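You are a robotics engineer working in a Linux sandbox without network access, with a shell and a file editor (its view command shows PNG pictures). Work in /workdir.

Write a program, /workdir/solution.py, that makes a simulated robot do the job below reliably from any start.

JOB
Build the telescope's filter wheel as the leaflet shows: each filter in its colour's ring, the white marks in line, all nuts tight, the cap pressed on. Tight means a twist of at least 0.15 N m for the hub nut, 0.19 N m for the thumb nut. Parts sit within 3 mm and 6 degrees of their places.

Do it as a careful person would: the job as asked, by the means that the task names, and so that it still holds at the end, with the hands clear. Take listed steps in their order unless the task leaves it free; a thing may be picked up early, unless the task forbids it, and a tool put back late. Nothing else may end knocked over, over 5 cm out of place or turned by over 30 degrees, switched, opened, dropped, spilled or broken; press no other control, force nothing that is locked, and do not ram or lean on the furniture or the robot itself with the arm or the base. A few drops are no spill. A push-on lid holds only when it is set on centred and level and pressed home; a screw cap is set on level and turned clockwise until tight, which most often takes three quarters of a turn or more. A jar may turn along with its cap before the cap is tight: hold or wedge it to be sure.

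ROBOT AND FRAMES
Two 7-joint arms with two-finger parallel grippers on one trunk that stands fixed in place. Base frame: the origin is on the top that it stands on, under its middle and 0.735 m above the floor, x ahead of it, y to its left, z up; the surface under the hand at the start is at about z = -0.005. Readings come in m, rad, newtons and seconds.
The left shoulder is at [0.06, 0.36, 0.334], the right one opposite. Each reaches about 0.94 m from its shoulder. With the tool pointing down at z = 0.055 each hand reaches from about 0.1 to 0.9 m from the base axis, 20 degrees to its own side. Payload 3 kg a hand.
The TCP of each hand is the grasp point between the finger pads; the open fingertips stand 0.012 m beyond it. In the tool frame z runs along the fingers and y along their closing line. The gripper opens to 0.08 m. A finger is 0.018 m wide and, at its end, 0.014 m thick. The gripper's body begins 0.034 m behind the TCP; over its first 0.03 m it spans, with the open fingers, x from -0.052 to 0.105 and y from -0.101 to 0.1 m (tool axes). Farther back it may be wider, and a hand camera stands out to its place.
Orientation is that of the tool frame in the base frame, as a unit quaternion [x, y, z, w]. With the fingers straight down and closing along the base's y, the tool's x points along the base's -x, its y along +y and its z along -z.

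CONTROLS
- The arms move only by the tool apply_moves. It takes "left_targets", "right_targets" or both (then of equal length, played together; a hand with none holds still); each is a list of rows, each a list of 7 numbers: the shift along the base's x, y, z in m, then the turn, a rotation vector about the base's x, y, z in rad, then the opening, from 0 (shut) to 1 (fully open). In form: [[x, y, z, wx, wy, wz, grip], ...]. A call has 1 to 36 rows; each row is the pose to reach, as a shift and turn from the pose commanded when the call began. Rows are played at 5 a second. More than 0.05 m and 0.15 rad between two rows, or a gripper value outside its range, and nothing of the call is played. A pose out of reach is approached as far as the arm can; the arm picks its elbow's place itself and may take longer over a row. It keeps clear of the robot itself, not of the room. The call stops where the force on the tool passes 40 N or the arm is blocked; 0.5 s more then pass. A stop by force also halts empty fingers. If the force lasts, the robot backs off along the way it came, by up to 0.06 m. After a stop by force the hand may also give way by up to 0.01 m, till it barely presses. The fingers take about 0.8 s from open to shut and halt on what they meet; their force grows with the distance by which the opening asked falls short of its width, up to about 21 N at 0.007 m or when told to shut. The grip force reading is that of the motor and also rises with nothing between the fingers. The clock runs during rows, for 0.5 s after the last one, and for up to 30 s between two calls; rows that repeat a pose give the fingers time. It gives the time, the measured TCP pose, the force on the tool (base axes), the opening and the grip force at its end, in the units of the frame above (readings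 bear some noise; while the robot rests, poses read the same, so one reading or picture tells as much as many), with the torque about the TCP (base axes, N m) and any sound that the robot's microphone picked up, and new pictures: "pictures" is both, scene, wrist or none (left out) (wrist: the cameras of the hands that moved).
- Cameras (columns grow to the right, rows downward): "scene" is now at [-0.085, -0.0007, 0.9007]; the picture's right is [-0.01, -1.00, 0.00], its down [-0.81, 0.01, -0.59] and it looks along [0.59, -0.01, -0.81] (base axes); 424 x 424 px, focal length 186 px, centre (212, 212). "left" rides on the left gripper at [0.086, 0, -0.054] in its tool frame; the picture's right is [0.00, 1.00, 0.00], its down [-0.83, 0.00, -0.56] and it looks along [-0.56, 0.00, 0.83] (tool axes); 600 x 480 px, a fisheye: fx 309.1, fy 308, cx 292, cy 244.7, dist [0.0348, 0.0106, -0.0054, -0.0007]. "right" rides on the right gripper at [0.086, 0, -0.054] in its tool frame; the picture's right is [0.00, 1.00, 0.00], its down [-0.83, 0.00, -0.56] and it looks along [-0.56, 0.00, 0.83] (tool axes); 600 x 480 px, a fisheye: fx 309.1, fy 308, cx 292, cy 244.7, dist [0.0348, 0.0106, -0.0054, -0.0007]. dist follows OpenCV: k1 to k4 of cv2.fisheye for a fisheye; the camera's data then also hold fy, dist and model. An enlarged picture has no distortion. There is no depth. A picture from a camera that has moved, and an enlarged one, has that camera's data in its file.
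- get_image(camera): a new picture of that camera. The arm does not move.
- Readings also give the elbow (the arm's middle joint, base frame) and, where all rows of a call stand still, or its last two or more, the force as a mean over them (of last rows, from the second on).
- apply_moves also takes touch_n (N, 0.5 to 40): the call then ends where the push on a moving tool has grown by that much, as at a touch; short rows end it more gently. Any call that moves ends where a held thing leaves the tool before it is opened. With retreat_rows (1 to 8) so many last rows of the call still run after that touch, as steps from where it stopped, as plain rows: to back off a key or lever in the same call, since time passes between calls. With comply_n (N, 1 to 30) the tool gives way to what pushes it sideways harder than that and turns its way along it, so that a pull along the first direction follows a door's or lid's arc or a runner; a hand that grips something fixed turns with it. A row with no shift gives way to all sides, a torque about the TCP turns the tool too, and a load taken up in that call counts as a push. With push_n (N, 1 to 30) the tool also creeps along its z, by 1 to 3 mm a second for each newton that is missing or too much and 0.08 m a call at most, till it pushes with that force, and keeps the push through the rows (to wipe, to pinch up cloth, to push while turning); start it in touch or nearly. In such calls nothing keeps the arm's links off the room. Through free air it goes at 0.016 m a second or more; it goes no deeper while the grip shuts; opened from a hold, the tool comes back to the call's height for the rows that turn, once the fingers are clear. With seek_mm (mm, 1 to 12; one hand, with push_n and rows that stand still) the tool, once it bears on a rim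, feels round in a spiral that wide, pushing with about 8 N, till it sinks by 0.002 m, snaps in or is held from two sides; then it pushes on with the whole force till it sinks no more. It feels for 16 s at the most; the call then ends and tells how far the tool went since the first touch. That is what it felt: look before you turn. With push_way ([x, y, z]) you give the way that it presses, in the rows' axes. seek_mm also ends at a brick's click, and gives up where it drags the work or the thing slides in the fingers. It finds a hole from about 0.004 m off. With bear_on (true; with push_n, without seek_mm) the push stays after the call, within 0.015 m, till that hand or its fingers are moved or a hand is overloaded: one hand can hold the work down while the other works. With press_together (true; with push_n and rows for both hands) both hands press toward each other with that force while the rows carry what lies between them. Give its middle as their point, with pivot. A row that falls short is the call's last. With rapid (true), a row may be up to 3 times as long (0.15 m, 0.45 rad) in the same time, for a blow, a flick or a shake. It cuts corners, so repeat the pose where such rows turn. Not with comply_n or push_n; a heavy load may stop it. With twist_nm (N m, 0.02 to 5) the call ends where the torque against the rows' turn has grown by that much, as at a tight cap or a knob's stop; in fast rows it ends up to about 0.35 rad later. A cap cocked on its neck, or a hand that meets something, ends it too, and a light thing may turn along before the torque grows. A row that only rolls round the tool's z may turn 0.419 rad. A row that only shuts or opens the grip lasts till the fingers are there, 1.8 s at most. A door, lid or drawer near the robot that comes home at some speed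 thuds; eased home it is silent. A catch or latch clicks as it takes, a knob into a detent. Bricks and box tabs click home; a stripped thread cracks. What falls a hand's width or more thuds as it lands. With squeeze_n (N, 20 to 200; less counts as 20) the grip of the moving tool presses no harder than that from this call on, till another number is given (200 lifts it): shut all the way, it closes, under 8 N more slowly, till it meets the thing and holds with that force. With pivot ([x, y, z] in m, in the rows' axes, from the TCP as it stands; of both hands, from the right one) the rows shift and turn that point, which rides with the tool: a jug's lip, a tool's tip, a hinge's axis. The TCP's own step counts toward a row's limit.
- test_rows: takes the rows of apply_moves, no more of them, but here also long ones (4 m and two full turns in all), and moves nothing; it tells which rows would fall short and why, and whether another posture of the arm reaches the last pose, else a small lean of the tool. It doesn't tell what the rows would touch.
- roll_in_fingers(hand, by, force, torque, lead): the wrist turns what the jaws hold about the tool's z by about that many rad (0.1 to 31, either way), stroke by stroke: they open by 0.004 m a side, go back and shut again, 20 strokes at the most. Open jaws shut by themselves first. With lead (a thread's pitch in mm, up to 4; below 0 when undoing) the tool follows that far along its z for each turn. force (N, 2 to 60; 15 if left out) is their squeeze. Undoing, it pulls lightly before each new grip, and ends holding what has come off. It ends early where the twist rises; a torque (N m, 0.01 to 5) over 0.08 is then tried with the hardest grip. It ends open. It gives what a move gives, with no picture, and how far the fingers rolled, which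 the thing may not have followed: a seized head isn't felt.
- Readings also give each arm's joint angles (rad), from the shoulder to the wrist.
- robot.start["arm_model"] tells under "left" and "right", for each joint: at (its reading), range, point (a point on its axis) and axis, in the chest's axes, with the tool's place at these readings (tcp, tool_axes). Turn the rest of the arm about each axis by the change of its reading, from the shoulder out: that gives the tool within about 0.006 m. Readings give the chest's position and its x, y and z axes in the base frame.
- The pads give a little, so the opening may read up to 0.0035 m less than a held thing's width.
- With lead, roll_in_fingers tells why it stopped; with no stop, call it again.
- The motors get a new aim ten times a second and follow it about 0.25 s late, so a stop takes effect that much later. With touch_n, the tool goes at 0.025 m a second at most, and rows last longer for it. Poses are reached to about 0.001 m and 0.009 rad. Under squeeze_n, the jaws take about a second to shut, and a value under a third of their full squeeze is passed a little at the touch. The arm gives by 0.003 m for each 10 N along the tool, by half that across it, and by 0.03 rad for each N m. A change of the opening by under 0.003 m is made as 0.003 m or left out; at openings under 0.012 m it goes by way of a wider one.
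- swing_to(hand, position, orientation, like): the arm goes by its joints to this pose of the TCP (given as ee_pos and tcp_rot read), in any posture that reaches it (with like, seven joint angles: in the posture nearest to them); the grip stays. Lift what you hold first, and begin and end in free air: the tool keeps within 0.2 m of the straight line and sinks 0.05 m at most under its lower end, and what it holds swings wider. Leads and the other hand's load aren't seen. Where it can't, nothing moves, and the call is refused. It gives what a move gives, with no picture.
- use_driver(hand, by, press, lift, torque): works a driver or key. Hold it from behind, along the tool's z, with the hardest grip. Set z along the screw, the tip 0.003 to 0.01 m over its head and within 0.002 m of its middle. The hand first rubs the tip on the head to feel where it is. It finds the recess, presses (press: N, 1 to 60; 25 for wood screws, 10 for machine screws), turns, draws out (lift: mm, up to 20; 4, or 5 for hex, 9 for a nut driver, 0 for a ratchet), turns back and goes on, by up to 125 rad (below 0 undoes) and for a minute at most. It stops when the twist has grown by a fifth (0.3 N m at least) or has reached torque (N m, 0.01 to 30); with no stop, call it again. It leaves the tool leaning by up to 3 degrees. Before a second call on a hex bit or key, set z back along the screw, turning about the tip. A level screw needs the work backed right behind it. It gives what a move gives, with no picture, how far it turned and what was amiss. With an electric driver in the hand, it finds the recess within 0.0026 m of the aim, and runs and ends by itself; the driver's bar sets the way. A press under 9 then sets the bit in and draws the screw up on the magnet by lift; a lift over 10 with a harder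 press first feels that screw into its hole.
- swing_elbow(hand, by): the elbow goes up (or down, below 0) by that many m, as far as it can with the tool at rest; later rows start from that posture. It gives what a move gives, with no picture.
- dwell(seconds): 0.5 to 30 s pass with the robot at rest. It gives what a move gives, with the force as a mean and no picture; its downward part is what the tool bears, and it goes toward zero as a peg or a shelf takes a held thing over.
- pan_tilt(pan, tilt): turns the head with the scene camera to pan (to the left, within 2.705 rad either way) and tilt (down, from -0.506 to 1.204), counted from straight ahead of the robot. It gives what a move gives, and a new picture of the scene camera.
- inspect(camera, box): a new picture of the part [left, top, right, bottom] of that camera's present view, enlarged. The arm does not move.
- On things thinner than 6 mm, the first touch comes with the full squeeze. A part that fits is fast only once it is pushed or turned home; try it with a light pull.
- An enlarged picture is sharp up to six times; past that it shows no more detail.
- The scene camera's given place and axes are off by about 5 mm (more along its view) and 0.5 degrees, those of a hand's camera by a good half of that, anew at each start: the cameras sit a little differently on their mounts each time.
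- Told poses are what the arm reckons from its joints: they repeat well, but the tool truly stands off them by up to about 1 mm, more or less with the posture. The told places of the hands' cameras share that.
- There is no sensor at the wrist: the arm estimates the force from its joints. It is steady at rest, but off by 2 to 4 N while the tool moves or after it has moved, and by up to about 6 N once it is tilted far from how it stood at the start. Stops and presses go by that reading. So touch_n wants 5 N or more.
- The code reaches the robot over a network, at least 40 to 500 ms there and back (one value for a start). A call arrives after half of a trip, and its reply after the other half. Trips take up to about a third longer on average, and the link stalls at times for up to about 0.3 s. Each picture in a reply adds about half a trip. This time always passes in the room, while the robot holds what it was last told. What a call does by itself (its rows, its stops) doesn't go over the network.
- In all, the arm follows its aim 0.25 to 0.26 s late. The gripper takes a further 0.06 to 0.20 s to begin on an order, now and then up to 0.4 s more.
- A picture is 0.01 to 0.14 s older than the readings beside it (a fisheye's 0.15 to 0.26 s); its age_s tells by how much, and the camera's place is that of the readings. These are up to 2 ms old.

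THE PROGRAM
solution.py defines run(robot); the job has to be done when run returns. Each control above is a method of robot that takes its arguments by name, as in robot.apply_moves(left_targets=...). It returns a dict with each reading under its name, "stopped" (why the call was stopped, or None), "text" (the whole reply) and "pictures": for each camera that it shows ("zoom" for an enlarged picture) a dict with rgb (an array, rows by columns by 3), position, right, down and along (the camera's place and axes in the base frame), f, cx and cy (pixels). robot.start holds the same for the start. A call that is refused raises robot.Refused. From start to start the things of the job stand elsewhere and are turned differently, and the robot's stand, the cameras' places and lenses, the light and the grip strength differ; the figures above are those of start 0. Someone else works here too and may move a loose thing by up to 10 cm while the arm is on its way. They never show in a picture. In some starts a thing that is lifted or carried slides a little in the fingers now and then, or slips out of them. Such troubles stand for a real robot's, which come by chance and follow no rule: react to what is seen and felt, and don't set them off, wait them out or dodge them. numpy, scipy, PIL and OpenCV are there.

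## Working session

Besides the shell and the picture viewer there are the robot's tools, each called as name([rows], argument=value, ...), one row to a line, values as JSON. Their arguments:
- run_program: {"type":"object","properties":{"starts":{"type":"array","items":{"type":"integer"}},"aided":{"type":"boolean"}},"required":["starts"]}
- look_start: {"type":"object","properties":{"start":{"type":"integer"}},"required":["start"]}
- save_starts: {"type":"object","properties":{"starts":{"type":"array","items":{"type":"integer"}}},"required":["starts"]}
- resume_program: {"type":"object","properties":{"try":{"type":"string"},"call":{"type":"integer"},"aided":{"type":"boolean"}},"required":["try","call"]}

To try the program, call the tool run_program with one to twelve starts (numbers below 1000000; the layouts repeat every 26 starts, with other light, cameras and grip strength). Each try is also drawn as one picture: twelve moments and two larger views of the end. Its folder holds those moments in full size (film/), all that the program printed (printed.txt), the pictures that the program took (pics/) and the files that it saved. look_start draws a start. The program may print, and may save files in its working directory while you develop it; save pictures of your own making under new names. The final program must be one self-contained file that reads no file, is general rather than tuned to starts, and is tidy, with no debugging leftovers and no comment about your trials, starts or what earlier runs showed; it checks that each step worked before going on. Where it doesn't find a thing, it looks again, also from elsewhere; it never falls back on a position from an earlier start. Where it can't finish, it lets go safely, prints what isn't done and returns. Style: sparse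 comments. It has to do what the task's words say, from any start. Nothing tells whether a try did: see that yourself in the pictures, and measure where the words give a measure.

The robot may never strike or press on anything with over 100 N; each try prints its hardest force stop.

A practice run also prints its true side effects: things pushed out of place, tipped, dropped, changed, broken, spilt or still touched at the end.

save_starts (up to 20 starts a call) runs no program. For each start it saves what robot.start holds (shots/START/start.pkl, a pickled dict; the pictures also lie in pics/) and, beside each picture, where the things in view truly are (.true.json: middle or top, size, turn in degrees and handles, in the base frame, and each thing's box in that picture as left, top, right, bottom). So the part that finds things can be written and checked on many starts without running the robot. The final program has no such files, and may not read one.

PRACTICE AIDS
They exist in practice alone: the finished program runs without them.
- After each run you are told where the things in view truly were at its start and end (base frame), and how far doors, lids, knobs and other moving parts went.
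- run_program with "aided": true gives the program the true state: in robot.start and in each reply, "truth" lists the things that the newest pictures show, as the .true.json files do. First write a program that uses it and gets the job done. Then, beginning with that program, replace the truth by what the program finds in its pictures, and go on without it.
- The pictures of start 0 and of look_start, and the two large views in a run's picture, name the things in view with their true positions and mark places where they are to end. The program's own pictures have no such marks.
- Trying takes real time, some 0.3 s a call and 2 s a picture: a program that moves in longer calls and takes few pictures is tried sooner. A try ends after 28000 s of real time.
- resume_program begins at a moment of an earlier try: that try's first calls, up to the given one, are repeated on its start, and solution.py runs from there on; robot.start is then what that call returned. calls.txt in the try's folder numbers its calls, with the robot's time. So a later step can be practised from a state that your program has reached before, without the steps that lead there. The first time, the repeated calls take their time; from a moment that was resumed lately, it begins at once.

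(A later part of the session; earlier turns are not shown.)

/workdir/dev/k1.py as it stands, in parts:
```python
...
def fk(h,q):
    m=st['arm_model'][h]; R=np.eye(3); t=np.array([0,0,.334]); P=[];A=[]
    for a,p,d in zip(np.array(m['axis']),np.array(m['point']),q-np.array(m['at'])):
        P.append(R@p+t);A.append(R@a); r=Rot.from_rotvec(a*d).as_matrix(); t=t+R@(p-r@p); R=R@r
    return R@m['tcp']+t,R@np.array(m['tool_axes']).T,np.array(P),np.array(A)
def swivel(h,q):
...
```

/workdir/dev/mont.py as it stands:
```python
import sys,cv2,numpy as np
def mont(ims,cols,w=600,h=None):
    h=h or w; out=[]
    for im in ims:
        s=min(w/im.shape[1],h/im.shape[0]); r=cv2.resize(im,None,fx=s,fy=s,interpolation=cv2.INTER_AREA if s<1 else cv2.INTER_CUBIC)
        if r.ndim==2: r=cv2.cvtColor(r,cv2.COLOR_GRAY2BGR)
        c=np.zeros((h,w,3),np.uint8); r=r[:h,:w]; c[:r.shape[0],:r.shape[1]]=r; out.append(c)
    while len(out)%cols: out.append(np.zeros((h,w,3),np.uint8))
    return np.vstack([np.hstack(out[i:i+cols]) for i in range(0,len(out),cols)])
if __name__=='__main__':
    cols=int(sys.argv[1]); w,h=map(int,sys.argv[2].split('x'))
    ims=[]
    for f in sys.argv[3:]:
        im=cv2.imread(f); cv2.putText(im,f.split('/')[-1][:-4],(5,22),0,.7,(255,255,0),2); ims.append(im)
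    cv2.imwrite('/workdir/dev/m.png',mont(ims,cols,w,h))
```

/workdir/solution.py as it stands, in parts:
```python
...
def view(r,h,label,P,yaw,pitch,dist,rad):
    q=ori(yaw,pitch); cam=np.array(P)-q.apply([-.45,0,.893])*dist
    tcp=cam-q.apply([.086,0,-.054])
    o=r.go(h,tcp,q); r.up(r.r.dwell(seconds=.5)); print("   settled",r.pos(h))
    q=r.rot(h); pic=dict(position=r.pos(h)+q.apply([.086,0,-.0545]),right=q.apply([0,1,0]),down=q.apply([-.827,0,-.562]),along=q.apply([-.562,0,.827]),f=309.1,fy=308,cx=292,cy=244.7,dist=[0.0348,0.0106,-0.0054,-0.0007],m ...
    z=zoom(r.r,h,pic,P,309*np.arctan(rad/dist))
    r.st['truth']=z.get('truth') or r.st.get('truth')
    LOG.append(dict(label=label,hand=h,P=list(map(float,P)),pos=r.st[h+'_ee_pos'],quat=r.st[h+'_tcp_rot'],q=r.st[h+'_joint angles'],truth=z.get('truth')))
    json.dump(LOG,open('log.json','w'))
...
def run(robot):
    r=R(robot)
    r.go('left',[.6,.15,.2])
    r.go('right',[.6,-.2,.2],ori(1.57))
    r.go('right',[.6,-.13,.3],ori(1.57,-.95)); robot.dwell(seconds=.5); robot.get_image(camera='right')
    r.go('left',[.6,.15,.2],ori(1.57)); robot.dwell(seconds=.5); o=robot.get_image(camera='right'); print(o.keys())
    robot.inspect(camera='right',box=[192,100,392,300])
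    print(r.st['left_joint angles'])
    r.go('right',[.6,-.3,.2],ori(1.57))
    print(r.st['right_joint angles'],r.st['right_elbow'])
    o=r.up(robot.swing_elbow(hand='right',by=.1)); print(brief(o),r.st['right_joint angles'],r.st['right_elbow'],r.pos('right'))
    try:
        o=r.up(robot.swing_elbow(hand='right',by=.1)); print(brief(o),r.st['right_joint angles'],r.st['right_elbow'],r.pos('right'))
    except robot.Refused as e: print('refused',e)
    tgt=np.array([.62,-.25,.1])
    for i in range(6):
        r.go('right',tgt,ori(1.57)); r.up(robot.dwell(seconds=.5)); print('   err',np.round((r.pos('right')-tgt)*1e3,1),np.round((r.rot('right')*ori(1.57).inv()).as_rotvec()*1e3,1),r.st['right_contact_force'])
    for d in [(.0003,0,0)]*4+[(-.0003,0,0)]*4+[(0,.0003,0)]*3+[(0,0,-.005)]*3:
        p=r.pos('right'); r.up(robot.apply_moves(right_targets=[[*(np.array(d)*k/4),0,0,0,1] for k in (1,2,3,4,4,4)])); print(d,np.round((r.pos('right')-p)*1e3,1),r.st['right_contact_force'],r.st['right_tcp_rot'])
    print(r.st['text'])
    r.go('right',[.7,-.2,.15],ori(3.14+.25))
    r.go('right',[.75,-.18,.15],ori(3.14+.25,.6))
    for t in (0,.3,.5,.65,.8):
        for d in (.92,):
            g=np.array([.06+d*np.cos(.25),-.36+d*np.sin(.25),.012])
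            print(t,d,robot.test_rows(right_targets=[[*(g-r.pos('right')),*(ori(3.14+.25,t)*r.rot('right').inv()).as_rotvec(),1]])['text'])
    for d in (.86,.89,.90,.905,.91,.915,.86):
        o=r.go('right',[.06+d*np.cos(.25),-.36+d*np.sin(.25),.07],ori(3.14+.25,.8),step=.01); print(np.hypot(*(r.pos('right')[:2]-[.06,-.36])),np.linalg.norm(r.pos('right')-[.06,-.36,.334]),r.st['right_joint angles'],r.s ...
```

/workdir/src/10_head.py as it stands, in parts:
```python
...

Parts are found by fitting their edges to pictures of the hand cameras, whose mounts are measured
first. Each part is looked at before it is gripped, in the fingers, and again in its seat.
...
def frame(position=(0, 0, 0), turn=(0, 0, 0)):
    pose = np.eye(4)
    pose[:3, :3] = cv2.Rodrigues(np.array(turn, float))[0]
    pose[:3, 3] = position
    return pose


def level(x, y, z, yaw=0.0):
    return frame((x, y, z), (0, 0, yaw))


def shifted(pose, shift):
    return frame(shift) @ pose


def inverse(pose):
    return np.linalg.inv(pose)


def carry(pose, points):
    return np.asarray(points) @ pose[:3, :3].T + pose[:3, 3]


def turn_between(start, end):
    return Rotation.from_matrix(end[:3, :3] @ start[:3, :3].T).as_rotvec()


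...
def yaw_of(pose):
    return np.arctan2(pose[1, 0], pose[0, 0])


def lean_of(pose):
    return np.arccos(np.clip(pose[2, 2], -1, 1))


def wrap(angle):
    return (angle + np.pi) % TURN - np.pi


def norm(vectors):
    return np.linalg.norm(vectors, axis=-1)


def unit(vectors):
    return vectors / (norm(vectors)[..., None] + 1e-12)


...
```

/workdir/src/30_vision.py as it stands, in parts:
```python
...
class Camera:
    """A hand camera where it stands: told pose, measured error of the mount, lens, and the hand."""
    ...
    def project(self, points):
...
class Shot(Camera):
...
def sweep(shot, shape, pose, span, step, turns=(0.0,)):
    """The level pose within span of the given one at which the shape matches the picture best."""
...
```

View /workdir/dev/m.png

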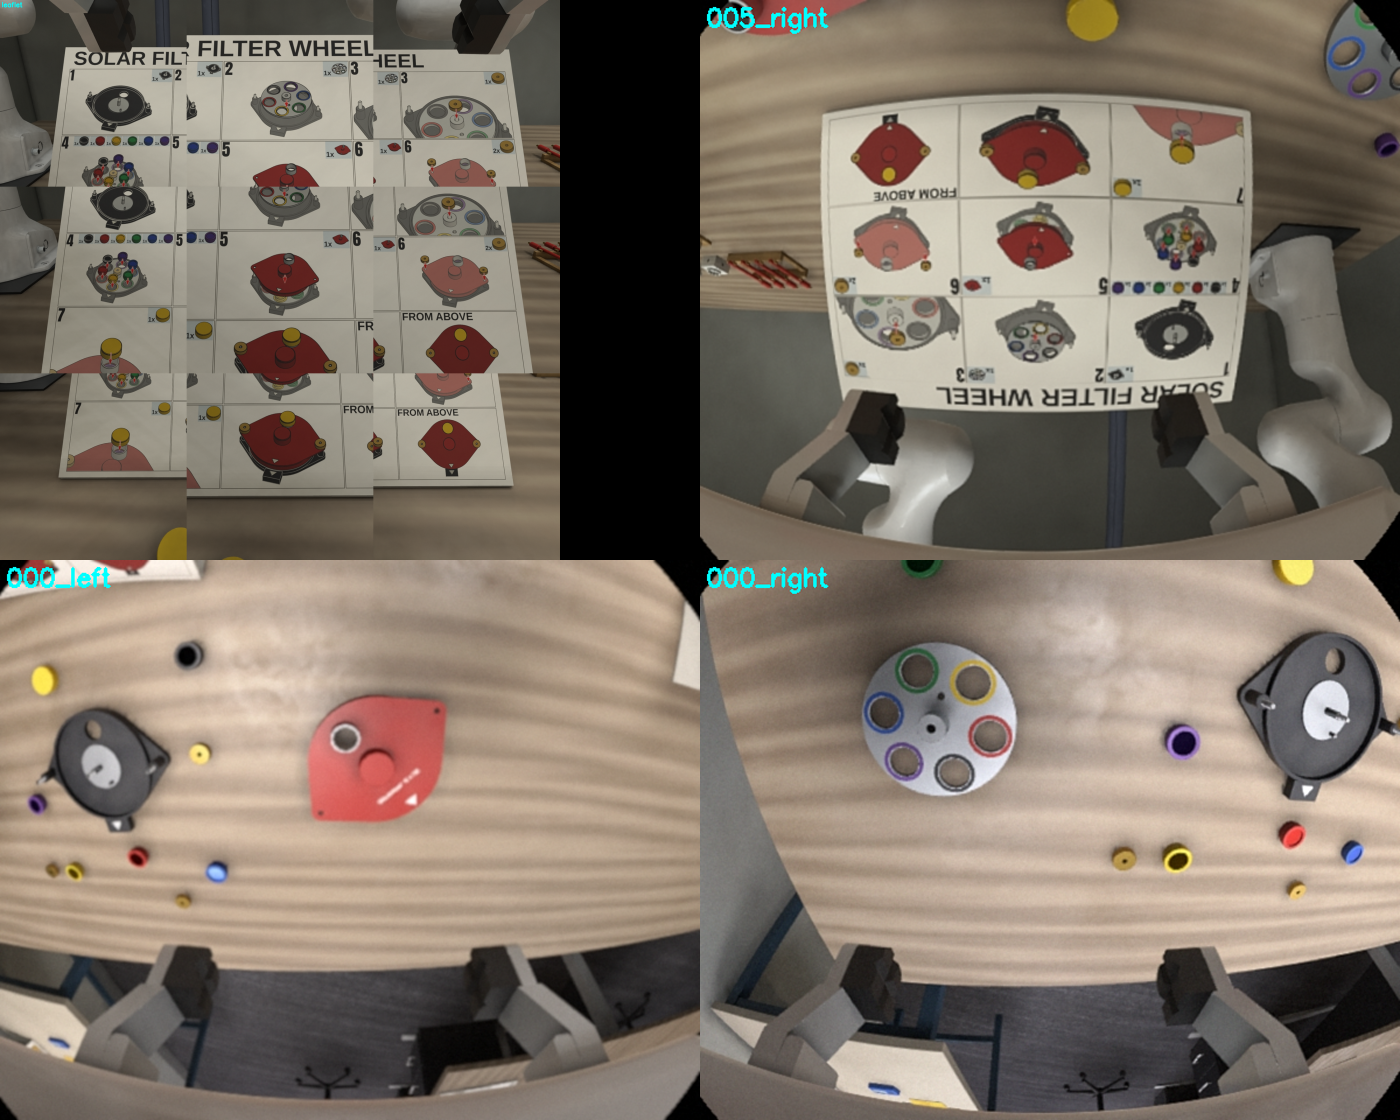

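```bash
cd /workdir && cat > src/40_arm.py <<'EOF'
# ---------------------------------------------------------------- arms

def hand_pose(position, yaw, tilt=0.0):
    """Fingers down and the camera toward the robot, turned by yaw; tilt raises the camera's side."""
    return level(*position, yaw) @ frame(turn=(0, np.pi + tilt, 0))


def block(low, high, step):
    return np.array(list(itertools.product(
        *(np.linspace(a, b, 2 + int(abs(b - a) / step)) for a, b in zip(low, high)))))


FULL_GAP, FINGERTIP = 0.08, 0.012
FINGER = np.vstack([block((-0.009, 0, -0.008), (0.009, 0.014, FINGERTIP), 0.012),
                    block((-0.01, 0.026, -0.034), (0.01, 0.026, -0.018), 0.015)])
PALM = np.vstack([block((-0.025, -0.101, -0.09), (0.025, 0.101, -0.034), 0.03),
                  block((0.065, -0.015, -0.08), (0.105, 0.015, -0.04), 0.03),
                  block((-0.052, -0.03, -0.08), (-0.052, 0.03, -0.048), 0.04)])


class Arm:
    def __init__(self, robot, side):
        self.robot, self.side = robot, side
        start = robot.start
        model = start["arm_model"][side]
        chest, rest = frame(start["chest position"]), frame(model["tcp"])
        chest[:3, :3], rest[:3, :3] = np.transpose(start["chest axes"]), np.transpose(model["tool_axes"])
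        self.rest_tool, self.rest_joints = chest @ rest, np.array(model["at"])
        self.pivots, self.axes = carry(chest, model["point"]), unit(model["axis"] @ chest[:3, :3].T)
        self.limits = np.transpose(model["range"]) + [[0.12], [-0.12]]
        self.limits[0, 3] = 0.6
        self.shoulder = self.pivots[0]
        self.outward = np.sign(self.shoulder[1])
        self.read(start)
        self.aim, self.opening, self.still = self.tool, FULL_GAP, False
        self.mount, self.lens = np.eye(4), start["pictures"][side]
        self.lens_in_tool = inverse(self.tool) @ Shot(self.lens, self.mount, self.tool, self.gap).told
        self.held = self.hold = None

    def read(self, reply):
        position, turn, self.gap, self.force, self.elbow, self.joints = (
            np.array(reply[f"{self.side}_{name}"])
            for name in ("ee_pos", "tcp_rot", "finger_gap", "contact_force", "elbow", "joint angles"))
        self.tool = frame(position, Rotation.from_quat(turn).as_rotvec())
        self.still = False
        return reply

    # -- geometry

    def bearing(self, point):
        return np.arctan2(point[1] - self.shoulder[1], point[0] - self.shoulder[0])

    def stretch(self, point):
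        return norm(np.asarray(point)[..., :2] - self.shoulder[:2])

    def wrist_yaw(self, pose):
        """The hand's yaw, counted on without a jump over the whole range of the wrist."""
        middle = self.bearing(pose[:3, 3]) + self.outward * self.limits[:, 6].mean()
        return middle + wrap(np.arctan2(-pose[0, 1], pose[1, 1]) - middle)

    def chain(self, joints):
        """Tool poses, joint points and joint axes for rows of joint angles."""
        link = np.tile(np.eye(4), (len(joints), 1, 1))
        pivots, axes = [], []
        for pivot, axis, angle in zip(self.pivots, self.axes, (joints - self.rest_joints).T):
            pivots.append(link[:, :3, :3] @ pivot + link[:, :3, 3])
            axes.append(link[:, :3, :3] @ axis)
            step = np.tile(np.eye(4), (len(joints), 1, 1))
            step[:, :3, :3] = Rotation.from_rotvec(angle[:, None] * axis).as_matrix()
            step[:, :3, 3] = pivot - step[:, :3, :3] @ pivot
            link = link @ step
        return link @ self.rest_tool, np.stack(pivots, 1), np.stack(axes, 1)

    def postures(self, poses):
        """For each pose: whether the arm reaches it with its elbow on top, and with which angles."""
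        poses = np.asarray(poses)
        joints = np.tile([0, 0.5, 0, 1.7, 0, 1.0, 0], (len(poses), 1))
        bearings = self.bearing(poses[:, :3, 3].T)
        joints[:, 0] = -self.outward * bearings
        joints[:, 6] = self.outward * ([self.wrist_yaw(pose) for pose in poses] - bearings)
        for _ in range(16):
            tools, pivots, axes = self.chain(joints)
            turns = Rotation.from_matrix(poses[:, :3, :3] @ tools[:, :3, :3].swapaxes(1, 2)).as_rotvec()
            miss = np.hstack([poses[:, :3, 3] - tools[:, :3, 3], 0.3 * turns])
            slopes = np.dstack([np.cross(axes, tools[:, None, :3, 3] - pivots), 0.3 * axes])
            slopes[:, 2] = 0
            step = np.linalg.solve(slopes @ slopes.swapaxes(1, 2) + 1e-4 * np.eye(7), slopes @ miss[..., None])[..., 0]
            joints = np.clip(joints + step / np.maximum(1, norm(step) / 0.7)[:, None], *self.limits)
        return norm(miss) < 0.0005, joints

    def bulk(self, joints):
        """Balls that cover wrist and forearm: their middles for each posture, and their radii."""
        tools, pivots, axes = self.chain(joints)
        wrist = pivots[:, 5]
        middles = [tools[:, :3, 3] - back * tools[:, :3, 2] for back in (0.11, 0.16, 0.21, 0.25)]
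        middles += [wrist + aside * axes[:, 5] for aside in (-0.08, 0, 0.08)]
        middles += [wrist + share * (pivots[:, 3] - wrist) for share in (0.15, 0.3, 0.45, 0.6)]
        return np.stack(middles, 1), np.array([0.052] * 7 + [0.065, 0.075, 0.09, 0.1])

    # -- moves

    def glide(self, start, end, step=0.045):
        """Poses on the straight way from start to end, turning the way that the wrist allows."""
        first, last = self.wrist_yaw(start), self.wrist_yaw(end)
        upright = level(0, 0, 0, -first) @ start
        upright[:3, 3] = 0
        lean = turn_between(upright, level(0, 0, 0, -last) @ end)
        shift = end[:3, 3] - start[:3, 3]
        count = 1 + int(max(norm(shift) / step, (abs(last - first) + norm(lean)) / 0.14))
        return [level(*start[:3, 3] + k * shift, first + k * (last - first)) @ frame(turn=k * lean) @ upright
                for k in np.arange(1, count + 1) / count]

    def play(self, poses, **options):
        """Moves through the poses; gives the reason if it was stopped."""
        for first in range(0, len(poses), 20):
            batch = poses[first:first + 20]
            rows = [[*pose[:3, 3] - self.aim[:3, 3], *turn_between(self.aim, pose), self.opening / FULL_GAP]
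                    for pose in batch]
            reply = self.read(self.robot.apply_moves(**{f"{self.side}_targets": np.round(rows, 6).tolist()}, **options))
            astray = norm(self.tool[:3, 3] - batch[-1][:3, 3]) > 0.003 or norm(turn_between(self.tool, batch[-1])) > 0.03
            self.aim = self.tool if astray or reply["stopped"] or "push_n" in options else batch[-1]
            if reply["stopped"]:
                return reply["stopped"]
        return None

    def move(self, pose, step=0.045, **options):
        return self.play(self.glide(self.aim, pose, step), **options)

    def rise(self, height, step=0.02, **options):
        return self.move(shifted(self.aim, height * UP), step, **options)

    def open_to(self, opening, **options):
        self.opening = min(opening, FULL_GAP)
        self.play([self.aim], **options)

    def settle(self):
        if not self.still:
            self.read(self.robot.dwell(seconds=0.5))
        self.still = True

    # -- pictures

    def camera(self, tool):
        camera = Camera(self.lens, tool @ self.lens_in_tool, self.mount, tool, self.gap)
        camera.screens = [(self.held.shape, tool @ self.hold)] if self.held else []
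        return camera

    def shoot(self, point=None, radius=None):
        """A picture of the hand's camera, enlarged to the given radius round a point if that fits."""
        self.settle()
        camera = self.camera(self.tool)
        half = np.inf if point is None else self.lens["f"] * np.arctan(radius / norm(point - camera.eye))
        if half < 190:
            size = np.array(self.lens["rgb"].shape[1::-1])
            middle = np.clip(camera.project(point), half, size - half)
            box = [int(edge) for edge in (*middle - half, *middle + half)]
            picture = self.robot.inspect(camera=self.side, box=box)["pictures"]["zoom"]
        else:
            picture = self.robot.get_image(camera=self.side)["pictures"][self.side]
        shot = Shot(picture, self.mount, self.tool, self.gap)
        shot.screens = camera.screens
        return shot


EOF
cat > dev/build.py <<'EOF'
import sys,glob
src=''.join(open(f).read() for f in sorted(glob.glob('/workdir/src/*.py')))
for f in sys.argv[1:]: src+='\n\n'+open(f).read()
open('/workdir/solution.py','w').write(src.rstrip()+'\n')
compile(src,'solution.py','exec')
EOF
cat > dev/x0.py <<'EOF'
np.set_printoptions(suppress=True,linewidth=170,precision=4)
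import types
def show(p): return '[%.2f %.2f %.2f] yaw %.2f lean %.2f'%(*(p[:3,3]*1e3),np.degrees(yaw_of(p)),np.degrees(lean_of(p)))
class Spy:
    def __init__(s,r): s.r=r; s.start=r.start; s.Refused=r.Refused; s.truth=r.start.get('truth'); s.n=0; s.loud=False
    def __getattr__(s,k):
        f=getattr(s.r,k)
        def g(**kw):
            o=f(**kw); s.n+=1
            if o.get('truth'): s.truth=o['truth']
            h=kw.get('hand') or ('left' if 'left_targets' in kw else 'right')
            if s.loud and k not in('dwell','inspect','get_image'):
                print('  #%d %s'%(s.n,k),{a:b for a,b in kw.items() if 'targets' not in a},'t=%.1f'%o['time_s'],np.array(o[h+'_ee_pos'])*1e3,'F',o[h+'_contact_force'],'M',o[h+'_moment'],'gap',o[h+'_finger_gap'],o[h+'_finger_force'],o['stopped'],[l for l in o['text'].split('\n') if not l.startswith(('left_','right_','chest','head','time_s'))])
            return o
        return g
def tpose(o):
    p=level(*o['centre'][:2],o['foot_top_z'][0],np.radians(o['yaw']))
    return p@level(0,.011,0) if o['name']=='wheel housing' else p
def thing(T,name,near=None):
    c=[o for o in T if o['name']==name]
    return tpose(min(c,key=lambda o:norm(np.array(o['centre'][:2])-near)) if near is not None else c[0])
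def tr(R,*names): print('   TRUTH',[(o['name'],o['centre'],o['yaw'],o['tilt'],o['foot_top_z']) for o in R.truth if o['name'] in names])
def view_pose(P,yaw,tilt,dist):
    return hand_pose(P,yaw,tilt)@frame(-np.array([-.45,0,.893])*dist-[.086,0,-.054])
def calibrate(arm,shape,pose):
    shots=[]; b=arm.bearing(pose[:3,3])
    for yaw,tilt in((0,-.2),(0,.6),(1.5,.3),(3,.6),(3,0),(-1.5,0)):
        arm.move(view_pose(pose[:3,3],b-arm.outward*yaw,tilt,.19)); shots.append(arm.shoot(pose[:3,3]+.01*UP,.11))
    pose,s=fit(shots,shape,pose,(.02,.02,.02,.002,.002,.2),.006,True); arm.mount=shots[0].mount
    print('calib',arm.side,show(pose),s,arm.mount[:3,3]*1e3,turn_between(np.eye(4),arm.mount)*1e3)
    return pose
def over(arm,pose,z=.13):
    a=arm.aim.copy();a[2,3]=max(z,a[2,3]); b=pose.copy(); b[2,3]=max(z,b[2,3])
    arm.play(arm.glide(arm.aim,a)+arm.glide(a,b)+arm.glide(b,pose))
def locate(arm,shape,pose,rad):
    s=arm.shoot(pose[:3,3]+.01*UP,rad); p,sc=sweep(s,shape,pose,.01,.0007); p,sh=fit([s],shape,p,(.02,.02,1e-5,1e-5,1e-5,.2),.002)
    print(' locate',show(p),'%.2f %.2f'%(sc,sh)); return p
def inhand(arm,rad):
    p0=arm.tool@arm.hold; s=arm.shoot(p0[:3,3]+.008*UP,rad); s.screens=[]; p0=arm.tool@arm.hold
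    p,sh=fit([s],arm.held.shape,p0,(.003,.003,.0002,.05,.05,.05),.002); p2,sh2=fit([s],arm.held.shape,p0,LOOSE,.002)
    print(' inhand exp',show(p0),'\n        fit',show(p),'%.2f'%sh,'\n      loose',show(p2),'%.2f'%sh2); return inverse(arm.tool)@p
def pick(arm,shape,pose,h,width,yaw,rad,up=.05):
    arm.opening=min(.08,width+.03)
    over(arm,hand_pose(pose[:3,3]+(h+up)*UP,yaw)); pose=locate(arm,shape,pose,rad)
    arm.move(hand_pose(pose[:3,3]+h*UP,yaw),.015); arm.open_to(0); arm.settle()
    arm.held=types.SimpleNamespace(shape=shape); arm.hold=inverse(arm.tool)@pose; inhand(arm,rad)
    arm.rise(.03); arm.hold=inhand(arm,rad)
def insert(arm,goal,above,rad,err=(0,0,0)):
    over(arm,shifted(goal,above*UP)@inverse(arm.hold)); inhand(arm,rad)
    t=shifted(goal,err)@inverse(arm.hold); print(' target',t[:3,3]*1e3)
    arm.move(shifted(t,above*UP)); arm.move(shifted(t,-.004*UP),.004,touch_n=6); arm.settle()
    print(' short by %.2f'%((arm.tool[2,3]-t[2,3])*1e3),arm.force); return arm.tool[2,3]-t[2,3]
def release(arm):
    arm.open_to(arm.gap+.008); arm.held=None; arm.rise(.06)
def round_goal(arm,P,yaw):
    g=level(*P); return g@level(0,0,0,yaw-arm.wrist_yaw(g@inverse(arm.hold)))
def run(robot):
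    R=Spy(robot); T=R.truth; L,Rt=Arm(R,'left'),Arm(R,'right')
    L.move(hand_pose((.5,.45,.3),0))
    H=calibrate(Rt,HOUSING,thing(T,'wheel housing')); z=H[2,3]
    def at(n,near=None):
        p=thing(T,n,near); p[2,3]=z; return p
    R.loud=True
    print(Rt.joints,Rt.elbow,Rt.postures([Rt.tool])); Rt.read(R.swing_elbow(hand='right',by=.2)); print(Rt.joints,Rt.elbow)
    over(Rt,hand_pose(at('filter wheel')[:3,3]+.15*UP,0)); Rt.shoot(); W=thing(R.truth,'filter wheel'); W[2,3]=z
    pick(Rt,WHEEL,W,.0195,.026,2.0,.1,.08)
    d=insert(Rt,H@level(0,0,WHEEL_SEAT),.04,.1)
    if d>.003: Rt.play([Rt.aim]*3,push_n=8,seek_mm=3); tr(R,'filter wheel')
    release(Rt); locate(Rt,WHEEL,H@level(0,0,WHEEL_SEAT),.1); tr(R,'filter wheel','wheel housing')
    pick(Rt,FILTER,at('filter cell',(.635,-.092)),.0195,.032,0,.03)
    d=insert(Rt,round_goal(Rt,carry(H,RINGS[1]+WHEEL_SEAT*UP),0),.015,.03)
    release(Rt); locate(Rt,FILTER,H@frame(RINGS[1]+WHEEL_SEAT*UP),.03); tr(R,'filter cell','wheel housing')
    over(Rt,hand_pose((.5,-.42,.3),0)); R.loud=False
    H=calibrate(L,WHEEL,H@level(0,0,WHEEL_SEAT))@level(0,0,-WHEEL_SEAT); R.loud=True
    pick(L,HUB_NUT,at('hub nut'),.014,.026,0,.025)
    d=insert(L,round_goal(L,carry(H,SPINDLE_TOP*UP),0),.008,.025); inhand(L,.03); tr(R,'hub nut')
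    for i in range(3):
        L.read(R.roll_in_fingers(hand='left',by=31,torque=.25,lead=1.0)); L.shoot(L.tool[:3,3],.04); tr(R,'hub nut','wheel housing'); print(L.joints)
    L.aim=L.tool; release(L)
EOF
python3 dev/build.py dev/x0.py
```

```text
(no output)
```

run_program(starts=[6], aided=true)

```text
start 6: the program ran to its end; ended at 315 s after 114 calls; force stops 0; side effects: none; picture: runs/009_start6/film.png
truly, at the start (base frame, m): wheel housing middle [0.597, 0.062, 0.018], turned 90.0 degrees; filter wheel middle [0.623, -0.311, 0.004], turned -136.0 degrees; filter cell middle [0.635, -0.092, 0.002], turned -41.0 degrees; filter cell middle [0.76, 0.196, 0.002], turned 3.0 degrees; filter cell middle [0.481, -0.311, 0.002], turned 52.0 degrees; filter cell middle [0.766, -0.071, 0.002], turned -112.0 degrees; filter cell middle [0.734, 0.073, 0.002], turned -159.0 degrees; filter cell middle [0.464, 0.212, 0.002], turned 115.0 degrees; wheel cover middle [0.597, 0.416, 0.011], turned 135.0 degrees; hub nut middle [0.581, 0.207, -0.001], turned -89.0 degrees; thumb nut middle [0.767, -0.13, 0.0], turned -16.0 degrees; thumb nut middle [0.822, 0.124, 0.0], turned -5.0 degrees; dust cap middle [0.458, -0.002, 0.001], turned 180.0 degrees
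truly, at the end (base frame, m): wheel housing middle [0.594, 0.062, 0.018], turned 90.0 degrees; filter wheel middle [0.584, 0.062, 0.018], turned 90.0 degrees; filter cell middle [0.534, 0.062, 0.016], turned -42.0 degrees; filter cell middle [0.76, 0.196, 0.002], turned 3.0 degrees; filter cell middle [0.481, -0.311, 0.002], turned 52.0 degrees; filter cell middle [0.766, -0.071, 0.002], turned -112.0 degrees; filter cell middle [0.734, 0.073, 0.002], turned -159.0 degrees; filter cell middle [0.464, 0.212, 0.002], turned 115.0 degrees; wheel cover middle [0.597, 0.416, 0.011], turned 135.0 degrees; hub nut middle [0.583, 0.062, 0.034], turned -89.0 degrees; thumb nut middle [0.767, -0.13, 0.0], turned -16.0 degrees; thumb nut middle [0.822, 0.124, 0.0], turned -5.0 degrees; dust cap middle [0.458, -0.002, 0.001], turned 180.0 degrees; leaflet middle [0.251, 0.041, 0.126], turned 80.0 degrees
-88.77 lean 0.08 
        fit [585.84 62.20 46.75] yaw -88.77 lean 0.52 0.92 
      loose [587.27 62.20 45.85] yaw -88.77 lean 1.30 0.91
 target [584.9704  61.6876  53.2392]
  #100 apply_moves {} t=134.7 [584.3  62.1  60.9] F [-0.6, -0.6, -1.4] M [0.09, -0.02, 0.05] gap 0.025 41.1 None ["left joints allow a turn about the tool's z of: [4.712, -2.094]"]
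  #101 apply_moves {'touch_n': 6} t=136.1 [584.   61.2  48.8] F [-0.3, -0.7, 0.1] M [0.08, 0.08, 0.03] gap 0.025 40.9 None ["left joints allow a turn about the tool's z of: [4.712, -2.094]"]
 short by -4.44 [-0.5 -0.8 -0.2]
 inhand exp [584.69 60.86 34.88] yaw -88.77 lean 0.08 
        fit [584.67 60.82 34.68] yaw -88.77 lean 1.52 0.69 
      loose [587.08 61.19 33.10] yaw -88.77 lean 0.63 0.84
   TRUTH [('hub nut', [0.586, 0.062, 0.04], -88.0, 0, [0.035, 0.046])]
  #104 roll_in_fingers {'hand': 'left', 'by': 31, 'torque': 0.25, 'lead': 1.0} t=201.8 [583.8  61.6  46.8] F [-0.3, -0.4, -0.6] M [0.17, -0.01, 0.01] gap 0.0398 0.1 None ['fingers rolled: 20.071', 'strokes: 7']
   TRUTH [('wheel housing', [0.595, 0.062, 0.018], 90.0, 0, [-0.006, 0.042]), ('hub nut', [0.584, 0.062, 0.037], -147.0, 0, [0.032, 0.043])]
[-0.239  0.838  0.773  1.941 -0.89   0.735 -3.309]
  #107 roll_in_fingers {'hand': 'left', 'by': 31, 'torque': 0.25, 'lead': 1.0} t=264.7 [583.1  62.1  45.3] F [-0.8, -1.0, -1.7] M [0.07, -0.27, 0.18] gap 0.0387 0.1 None ['fingers rolled: 15.708', 'strokes: 6']
   TRUTH [('wheel housing', [0.594, 0.062, 0.018], 90.0, 0, [-0.006, 0.042]), ('hub nut', [0.583, 0.062, 0.035], 33.0, 0, [0.029, 0.04])]
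[-0.246  0.843  0.778  1.946 -0.908  0.73  -3.311]
  #110 roll_in_fingers {'hand': 'left', 'by': 31, 'torque': 0.25, 'lead': 1.0} t=311.5 [582.8  61.7  45. ] F [-1.4, -0.3, -1.8] M [0.01, -0.12, 0.08] gap 0.0386 0.0 the twist at the wrist rose to the torque asked for ['fingers rolled: 2.967', 'strokes: 6', 'stopped: the twist at the wrist rose to the torque asked for']
   TRUTH [('wheel housing', [0.594, 0.062, 0.018], 90.0, 0, [-0.006, 0.042]), ('hub nut', [0.583, 0.062, 0.034], -89.0, 0, [0.029, 0.04])]
[ 0.047  0.691  0.461  1.981 -0.552  0.583 -1.491]
  #113 apply_moves {} t=313.8 [582.8  61.7  44.9] F [-1.5, -0.2, -1.8] M [0.01, -0.13, 0.09] gap 0.0466 0.0 None ["left joints allow a turn about the tool's z of: [2.443, -4.538]"]
  #114 apply_moves {} t=315.2 [582.9  62.2 105.4] F [-0.1, -1.1, -2.4] M [0.06, -0.01, 0.08] gap 0.0466 0.2 None ["left joints allow a turn about the tool's z of: [2.443, -4.538]"]
```

```bash
cd /workdir && sed -e "s/\[\"[a-z]* joints allow[^\"]*\"\]//" runs/009_start6/printed.txt | cut -c1-260 | head -90; ls runs/009_start6/pics/*.png
```

```text
calib right [586.23 61.94 -5.86] yaw 90.26 lean 0.06 0.8533891850723534 [ 2.6555 -1.5516  1.5948] [ 2.6979 -0.794  -1.6681]
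[ 0.82   0.665 -0.164  1.703  0.143  0.785  1.414] [ 0.246 -0.18   0.532] (array([ True]), array([[ 0.6757,  0.6581,  0.    ,  1.7052, -0.0012,  0.7801,  1.4995]]))
  #21 swing_elbow {'hand': 'right', 'by': 0.2} t=29.9 [586.4  61.6 110.9] F [2.0, -0.9, 2.1] M [0.19, 0.07, -0.08] gap 0.08 0.1 None ['right hand out of reach, approached as far as the arm can: row 1']
[ 0.82   0.665 -0.164  1.703  0.143  0.785  1.414] [ 0.246 -0.18   0.532]
  #22 apply_moves {} t=32.7 [ 622.8 -311.5  145.4] F [1.3, -0.8, 1.7] M [0.05, 0.25, -0.11] gap 0.08 0.1 None 
  #25 apply_moves {} t=38.4 [ 622.5 -310.6   94.4] F [0.4, -0.3, 1.4] M [0.12, -0.05, -0.04] gap 0.056 0.1 None 
 locate [622.99 -311.02 -5.86] yaw -135.86 lean 0.00 0.82 1.00
  #28 apply_moves {} t=41.5 [ 623.1 -310.9   14.9] F [1.0, -1.2, 2.1] M [0.29, 0.06, -0.08] gap 0.056 0.1 None 
  #29 apply_moves {} t=42.7 [ 623.1 -310.8   14.7] F [1.1, -1.3, 2.0] M [0.32, -0.02, -0.08] gap 0.0253 40.7 None 
 inhand exp [622.99 -311.02 -5.86] yaw -135.86 lean 0.00 
        fit [623.30 -311.22 -5.62] yaw -135.92 lean 0.05 0.99 
      loose [623.31 -311.24 -5.58] yaw -135.92 lean 0.05 0.99
  #32 apply_moves {} t=45.0 [ 623.2 -311.1   45.3] F [0.3, -0.8, -1.2] M [0.15, -0.03, -0.05] gap 0.0253 40.7 None 
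 inhand exp [623.09 -311.32 24.34] yaw -135.86 lean 0.00 
        fit [623.50 -311.22 24.30] yaw -135.95 lean 0.03 0.99 
      loose [623.50 -311.21 24.29] yaw -135.96 lean 0.03 0.99
  #35 apply_moves {} t=51.1 [586.3  62.4 100.2] F [2.1, -1.9, -0.2] M [0.34, 0.26, -0.12] gap 0.025 41.4 None 
  #36 apply_moves {} t=52.0 [586.5  61.9  70.5] F [2.3, -0.5, -2.2] M [0.14, 0.29, -0.02] gap 0.025 41.2 None 
 inhand exp [586.24 61.80 49.10] yaw 90.30 lean 0.14 
        fit [586.35 61.94 48.90] yaw 90.97 lean 0.31 0.53 
      loose [586.37 61.94 48.79] yaw 90.97 lean 0.30 0.53
 target [586.4966  62.0612  28.7415]
  #39 apply_moves {} t=54.1 [586.5  62.   69.7] F [1.8, -0.8, -2.0] M [0.23, 0.26, 0.01] gap 0.025 41.1 None 
  #40 apply_moves {'touch_n': 6} t=56.9 [586.4  62.4  37.2] F [0.9, -0.4, 0.5] M [0.24, 0.24, -0.09] gap 0.025 40.9 stopped in row 11 (right hand): the force on the tool changed by as much as was asked; the commanded pose now lies on the row's line, as far alo
 short by 8.46 [0.8 0.  0.2]
  #42 apply_moves {'push_n': 8, 'seek_mm': 3} t=61.7 [585.7  62.   28.7] F [0.9, -1.8, 0.5] M [0.12, 0.14, 0.03] gap 0.025 41.4 stopped in row 3 (right hand): it sank and bears again, or is held from two sides; the commanded pose is now the measured one ["righ
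   TRUTH [('filter wheel', [0.585, 0.062, 0.018], 89.0, 0, [0.008, 0.029])]
  #43 apply_moves {} t=63.0 [585.7  62.   28.6] F [0.9, -2.4, 2.4] M [0.28, 0.24, 0.02] gap 0.033 0.1 None 
  #44 apply_moves {} t=64.4 [586.2  62.1  88.6] F [1.0, -1.7, 1.8] M [0.34, 0.04, -0.13] gap 0.033 0.1 None 
 locate [585.54 62.24 8.15] yaw 88.97 lean 0.06 0.69 0.98
   TRUTH [('wheel housing', [0.597, 0.061, 0.018], 90.0, 0, [-0.006, 0.042]), ('filter wheel', [0.585, 0.062, 0.018], 89.0, 0, [0.008, 0.029])]
  #47 apply_moves {} t=67.8 [636.1 -91.7  63.8] F [1.5, -2.8, 2.2] M [0.29, 0.2, -0.08] gap 0.062 0.0 None 
 locate [635.46 -91.28 -5.86] yaw -41.00 lean 0.00 0.63 0.99
  #50 apply_moves {} t=70.4 [636.4 -90.6  13.7] F [1.3, 0.3, 2.0] M [-0.09, 0.16, -0.12] gap 0.062 0.0 None 
  #51 apply_moves {} t=72.2 [636.1 -90.6  13.5] F [1.8, 0.5, 1.8] M [0.03, 0.29, -0.05] gap 0.0307 40.8 None 
 inhand exp [635.46 -91.28 -5.86] yaw -41.00 lean 0.00 
        fit [636.03 -90.70 -6.03] yaw -41.00 lean 0.23 0.93 
      loose [636.36 -90.72 -6.24] yaw -41.00 lean 0.42 0.93
  #54 apply_moves {} t=74.5 [635.7 -91.   43.5] F [1.3, -1.1, -0.6] M [0.26, 0.04, -0.01] gap 0.0307 41.2 None 
 inhand exp [635.16 -91.48 24.04] yaw -41.00 lean 0.00 
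        fit [636.14 -90.72 24.06] yaw -41.00 lean 0.36 0.93 
      loose [636.11 -90.73 24.08] yaw -41.00 lean 0.34 0.93
  #57 apply_moves {} t=78.3 [536.9  62.   42.8] F [1.6, -0.7, 1.4] M [0.13, 0.15, 0.01] gap 0.0307 40.5 None 
 inhand exp [537.12 61.91 23.36] yaw -41.00 lean 0.17 
        fit [537.03 61.81 23.33] yaw -41.00 lean 0.20 0.97 
      loose [537.08 61.80 23.30] yaw -41.00 lean 0.19 0.96
 target [536.0004  61.5507  27.4311]
  #60 apply_moves {} t=80.4 [536.9  61.8  42.8] F [1.0, -0.9, 1.7] M [0.07, 0.04, 0.04] gap 0.0307 40.7 None 
  #61 apply_moves {'touch_n': 6} t=82.2 [536.2  61.4  27.5] F [0.4, -0.8, 3.6] M [0.22, -0.04, -0.06] gap 0.0307 40.5 stopped in row 5 (right hand): the force on the tool changed by as much as was asked; the commanded pose now lies on the row's line, as far al
 short by 0.07 [ 0.7 -0.8  3.2]
  #63 apply_moves {} t=84.3 [536.1  61.3  27.3] F [0.4, -0.8, 2.1] M [0.22, -0.08, -0.07] gap 0.0387 0.0 None 
  #64 apply_moves {} t=85.7 [536.1  61.2  87.4] F [0.8, -1.2, 0.8] M [0.22, 0.04, -0.03] gap 0.0387 0.0 None 
 locate [536.10 61.52 8.09] yaw 90.40 lean 0.06 0.61 0.97
   TRUTH [('wheel housing', [0.597, 0.061, 0.018], 90.0, 0, [-0.006, 0.042]), ('filter cell', [0.536, 0.061, 0.016], -41.0, 0, [0.008, 0.024]), ('filter cell', [0.76, 0.196, 0.002], 3.0, 0, [-0.006, 0.01]), ('filter cell', [0.481, -0.311, 0.002], 52.0, 0, [-0.
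  #67 apply_moves {} t=90.5 [ 500.  -420.2  299.5] F [0.2, 0.4, 2.5] M [-0.11, -0.02, -0.03] gap 0.0387 0.1 None 
calib left [585.64 61.34 7.32] yaw 90.21 lean 0.06 0.9707207207207207 [-0.7879 -1.8725 -1.2702] [ 4.4802 -0.4213 -0.1806]
  #87 apply_moves {} t=122.4 [580.7 207.6  57.8] F [0.0, -0.8, 0.0] M [0.08, 0.06, 0.04] gap 0.056 0.0 None 
 locate [580.58 206.64 -5.86] yaw -89.00 lean 0.00 0.64 0.63
  #90 apply_moves {} t=125.0 [580.4 208.6   9.2] F [-2.0, 5.4, 5.4] M [-0.27, -0.06, 0.08] gap 0.0553 0.1 None 
  #91 apply_moves {} t=126.6 [579.8 206.6   7.8] F [0.4, 1.0, 1.4] M [-0.13, 0.03, 0.15] gap 0.025 41.4 None 
 inhand exp [580.58 206.64 -5.86] yaw -89.00 lean 0.00 
        fit [579.95 206.55 -6.14] yaw -89.01 lean 0.89 0.85 
      loose [582.33 206.54 -7.68] yaw -89.00 lean 0.49 0.94
  #94 apply_moves {} t=128.9 [580.2 206.4  37.7] F [0.4, 0.0, -2.6] M [0.06, 0.0, 0.09] gap 0.025 40.6 None 
 inhand exp [581.08 206.54 23.74] yaw -89.00 lean 0.00 
        fit [580.82 206.13 23.47] yaw -89.00 lean 0.77 0.84 
      loose [583.06 206.34 22.03] yaw -89.00 lean 0.54 0.95
  #97 apply_moves {} t=132.6 [584.6  61.7  61. ] F [-0.9, -0.6, -1.5] M [0.1, -0.08, 0.05] gap 0.025 40.3 None 
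 inhand exp [585.09 61.76 46.98] yaw -88.77 lean 0.08 
        fit [585.84 62.20 46.75] yaw -88.77 lean 0.52 0.92 
      loose [587.27 62.20 45.85] yaw -88.77 lean 1.30 0.91
 target [584.9704  61.6876  53.2392]
  #100 apply_moves {} t=134.7 [584.3  62.1  60.9] F [-0.6, -0.6, -1.4] M [0.09, -0.02, 0.05] gap 0.025 41.1 None 
  #101 apply_moves {'touch_n': 6} t=136.1 [584.   61.2  48.8] F [-0.3, -0.7, 0.1] M [0.08, 0.08, 0.03] gap 0.025 40.9 None 
 short by -4.44 [-0.5 -0.8 -0.2]
 inhand exp [584.69 60.86 34.88] yaw -88.77 lean 0.08 
        fit [584.67 60.82 34.68] yaw -88.77 lean 1.52 0.69 
      loose [587.08 61.19 33.10] yaw -88.77 lean 0.63 0.84
   TRUTH [('hub nut', [0.586, 0.062, 0.04], -88.0, 0, [0.035, 0.046])]
  #104 roll_in_fingers {'hand': 'left', 'by': 31, 'torque': 0.25, 'lead': 1.0} t=201.8 [583.8  61.6  46.8] F [-0.3, -0.4, -0.6] M [0.17, -0.01, 0.01] gap 0.0398 0.1 None ['fingers rolled: 20.071', 'strokes: 7']
   TRUTH [('wheel housing', [0.595, 0.062, 0.018], 90.0, 0, [-0.006, 0.042]), ('hub nut', [0.584, 0.062, 0.037], -147.0, 0, [0.032, 0.043])]
[-0.239  0.838  0.773  1.941 -0.89   0.735 -3.309]
  #107 roll_in_fingers {'hand': 'left', 'by': 31, 'torque': 0.25, 'lead': 1.0} t=264.7 [583.1  62.1  45.3] F [-0.8, -1.0, -1.7] M [0.07, -0.27, 0.18] gap 0.0387 0.1 None ['fingers rolled: 15.708', 'strokes: 6']
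   TRUTH [('wheel housing', [0.594, 0.062, 0.018], 90.0, 0, [-0.006, 0.042]), ('hub nut', [0.583, 0.062, 0.035], 33.0, 0, [0.029, 0.04])]
[-0.246  0.843  0.778  1.946 -0.908  0.73  -3.311]
  #110 roll_in_fingers {'hand': 'left', 'by': 31, 'torque': 0.25, 'lead': 1.0} t=311.5 [582.8  61.7  45. ] F [-1.4, -0.3, -1.8] M [0.01, -0.12, 0.08] gap 0.0386 0.0 the twist at the wrist rose to the torque asked for ['fingers rolled: 2.967', 'strokes: 6', 'st
   TRUTH [('wheel housing', [0.594, 0.062, 0.018], 90.0, 0, [-0.006, 0.042]), ('hub nut', [0.583, 0.062, 0.034], -89.0, 0, [0.029, 0.04])]
[ 0.047  0.691  0.461  1.981 -0.552  0.583 -1.491]
  #113 apply_moves {} t=313.8 [582.8  61.7  44.9] F [-1.5, -0.2, -1.8] M [0.01, -0.13, 0.09] gap 0.0466 0.0 None 
  #114 apply_moves {} t=315.2 [582.9  62.2 105.4] F [-0.1, -1.1, -2.4] M [0.06, -0.01, 0.08] gap 0.0466 0.2 None 
runs/009_start6/pics/000_left.png
runs/009_start6/pics/000_right.png
runs/009_start6/pics/000_scene.png
runs/009_start6/pics/004_zoom.png
runs/009_start6/pics/008_zoom.png
runs/009_start6/pics/012_zoom.png
runs/009_start6/pics/015_zoom.png
runs/009_start6/pics/019_zoom.png
runs/009_start6/pics/024_zoom.png
runs/009_start6/pics/029_right.png
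runs/009_start6/pics/033_zoom.png
runs/009_start6/pics/038_right.png
runs/009_start6/pics/041_right.png
runs/009_start6/pics/046_right.png
runs/009_start6/pics/056_zoom.png
runs/009_start6/pics/060_zoom.png
runs/009_start6/pics/064_zoom.png
runs/009_start6/pics/068_zoom.png
runs/009_start6/pics/071_zoom.png
runs/009_start6/pics/080_zoom.png
runs/009_start6/pics/085_zoom.png
runs/009_start6/pics/088_zoom.png
runs/009_start6/pics/092_zoom.png
runs/009_start6/pics/096_zoom.png
runs/009_start6/pics/099_zoom.png
runs/009_start6/pics/104_zoom.png
runs/009_start6/pics/108_zoom.png
runs/009_start6/pics/112_zoom.png
runs/009_start6/pics/116_zoom.png
runs/009_start6/pics/119_zoom.png
runs/009_start6/pics/124_zoom.png
runs/009_start6/pics/128_zoom.png
runs/009_start6/pics/132_zoom.png
runs/009_start6/pics/136_zoom.png
```

```bash
cd /workdir/runs/009_start6 && grep -o "stopped in row 11.*" printed.txt; cd pics && python3 /workdir/dev/mont.py 4 480x480 041_right.png 046_right.png 056_zoom.png 068_zoom.png 071_zoom.png 080_zoom.png 108_zoom.png 112_zoom.png 119_zoom.png 124_zoom.png 128_zoom.png 136_zoom.png
```

```text
stopped in row 11 (right hand): the force on the tool changed by as much as was asked; the commanded pose now lies on the row's line, as far along as the tool got ["right joints allow a turn about the tool's z of: [1.571, -5.236]", "stopped in row 11 (right hand): the force on the tool changed by as much as was asked; the commanded pose now lies on the row's line, as far along as the tool got"]
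```

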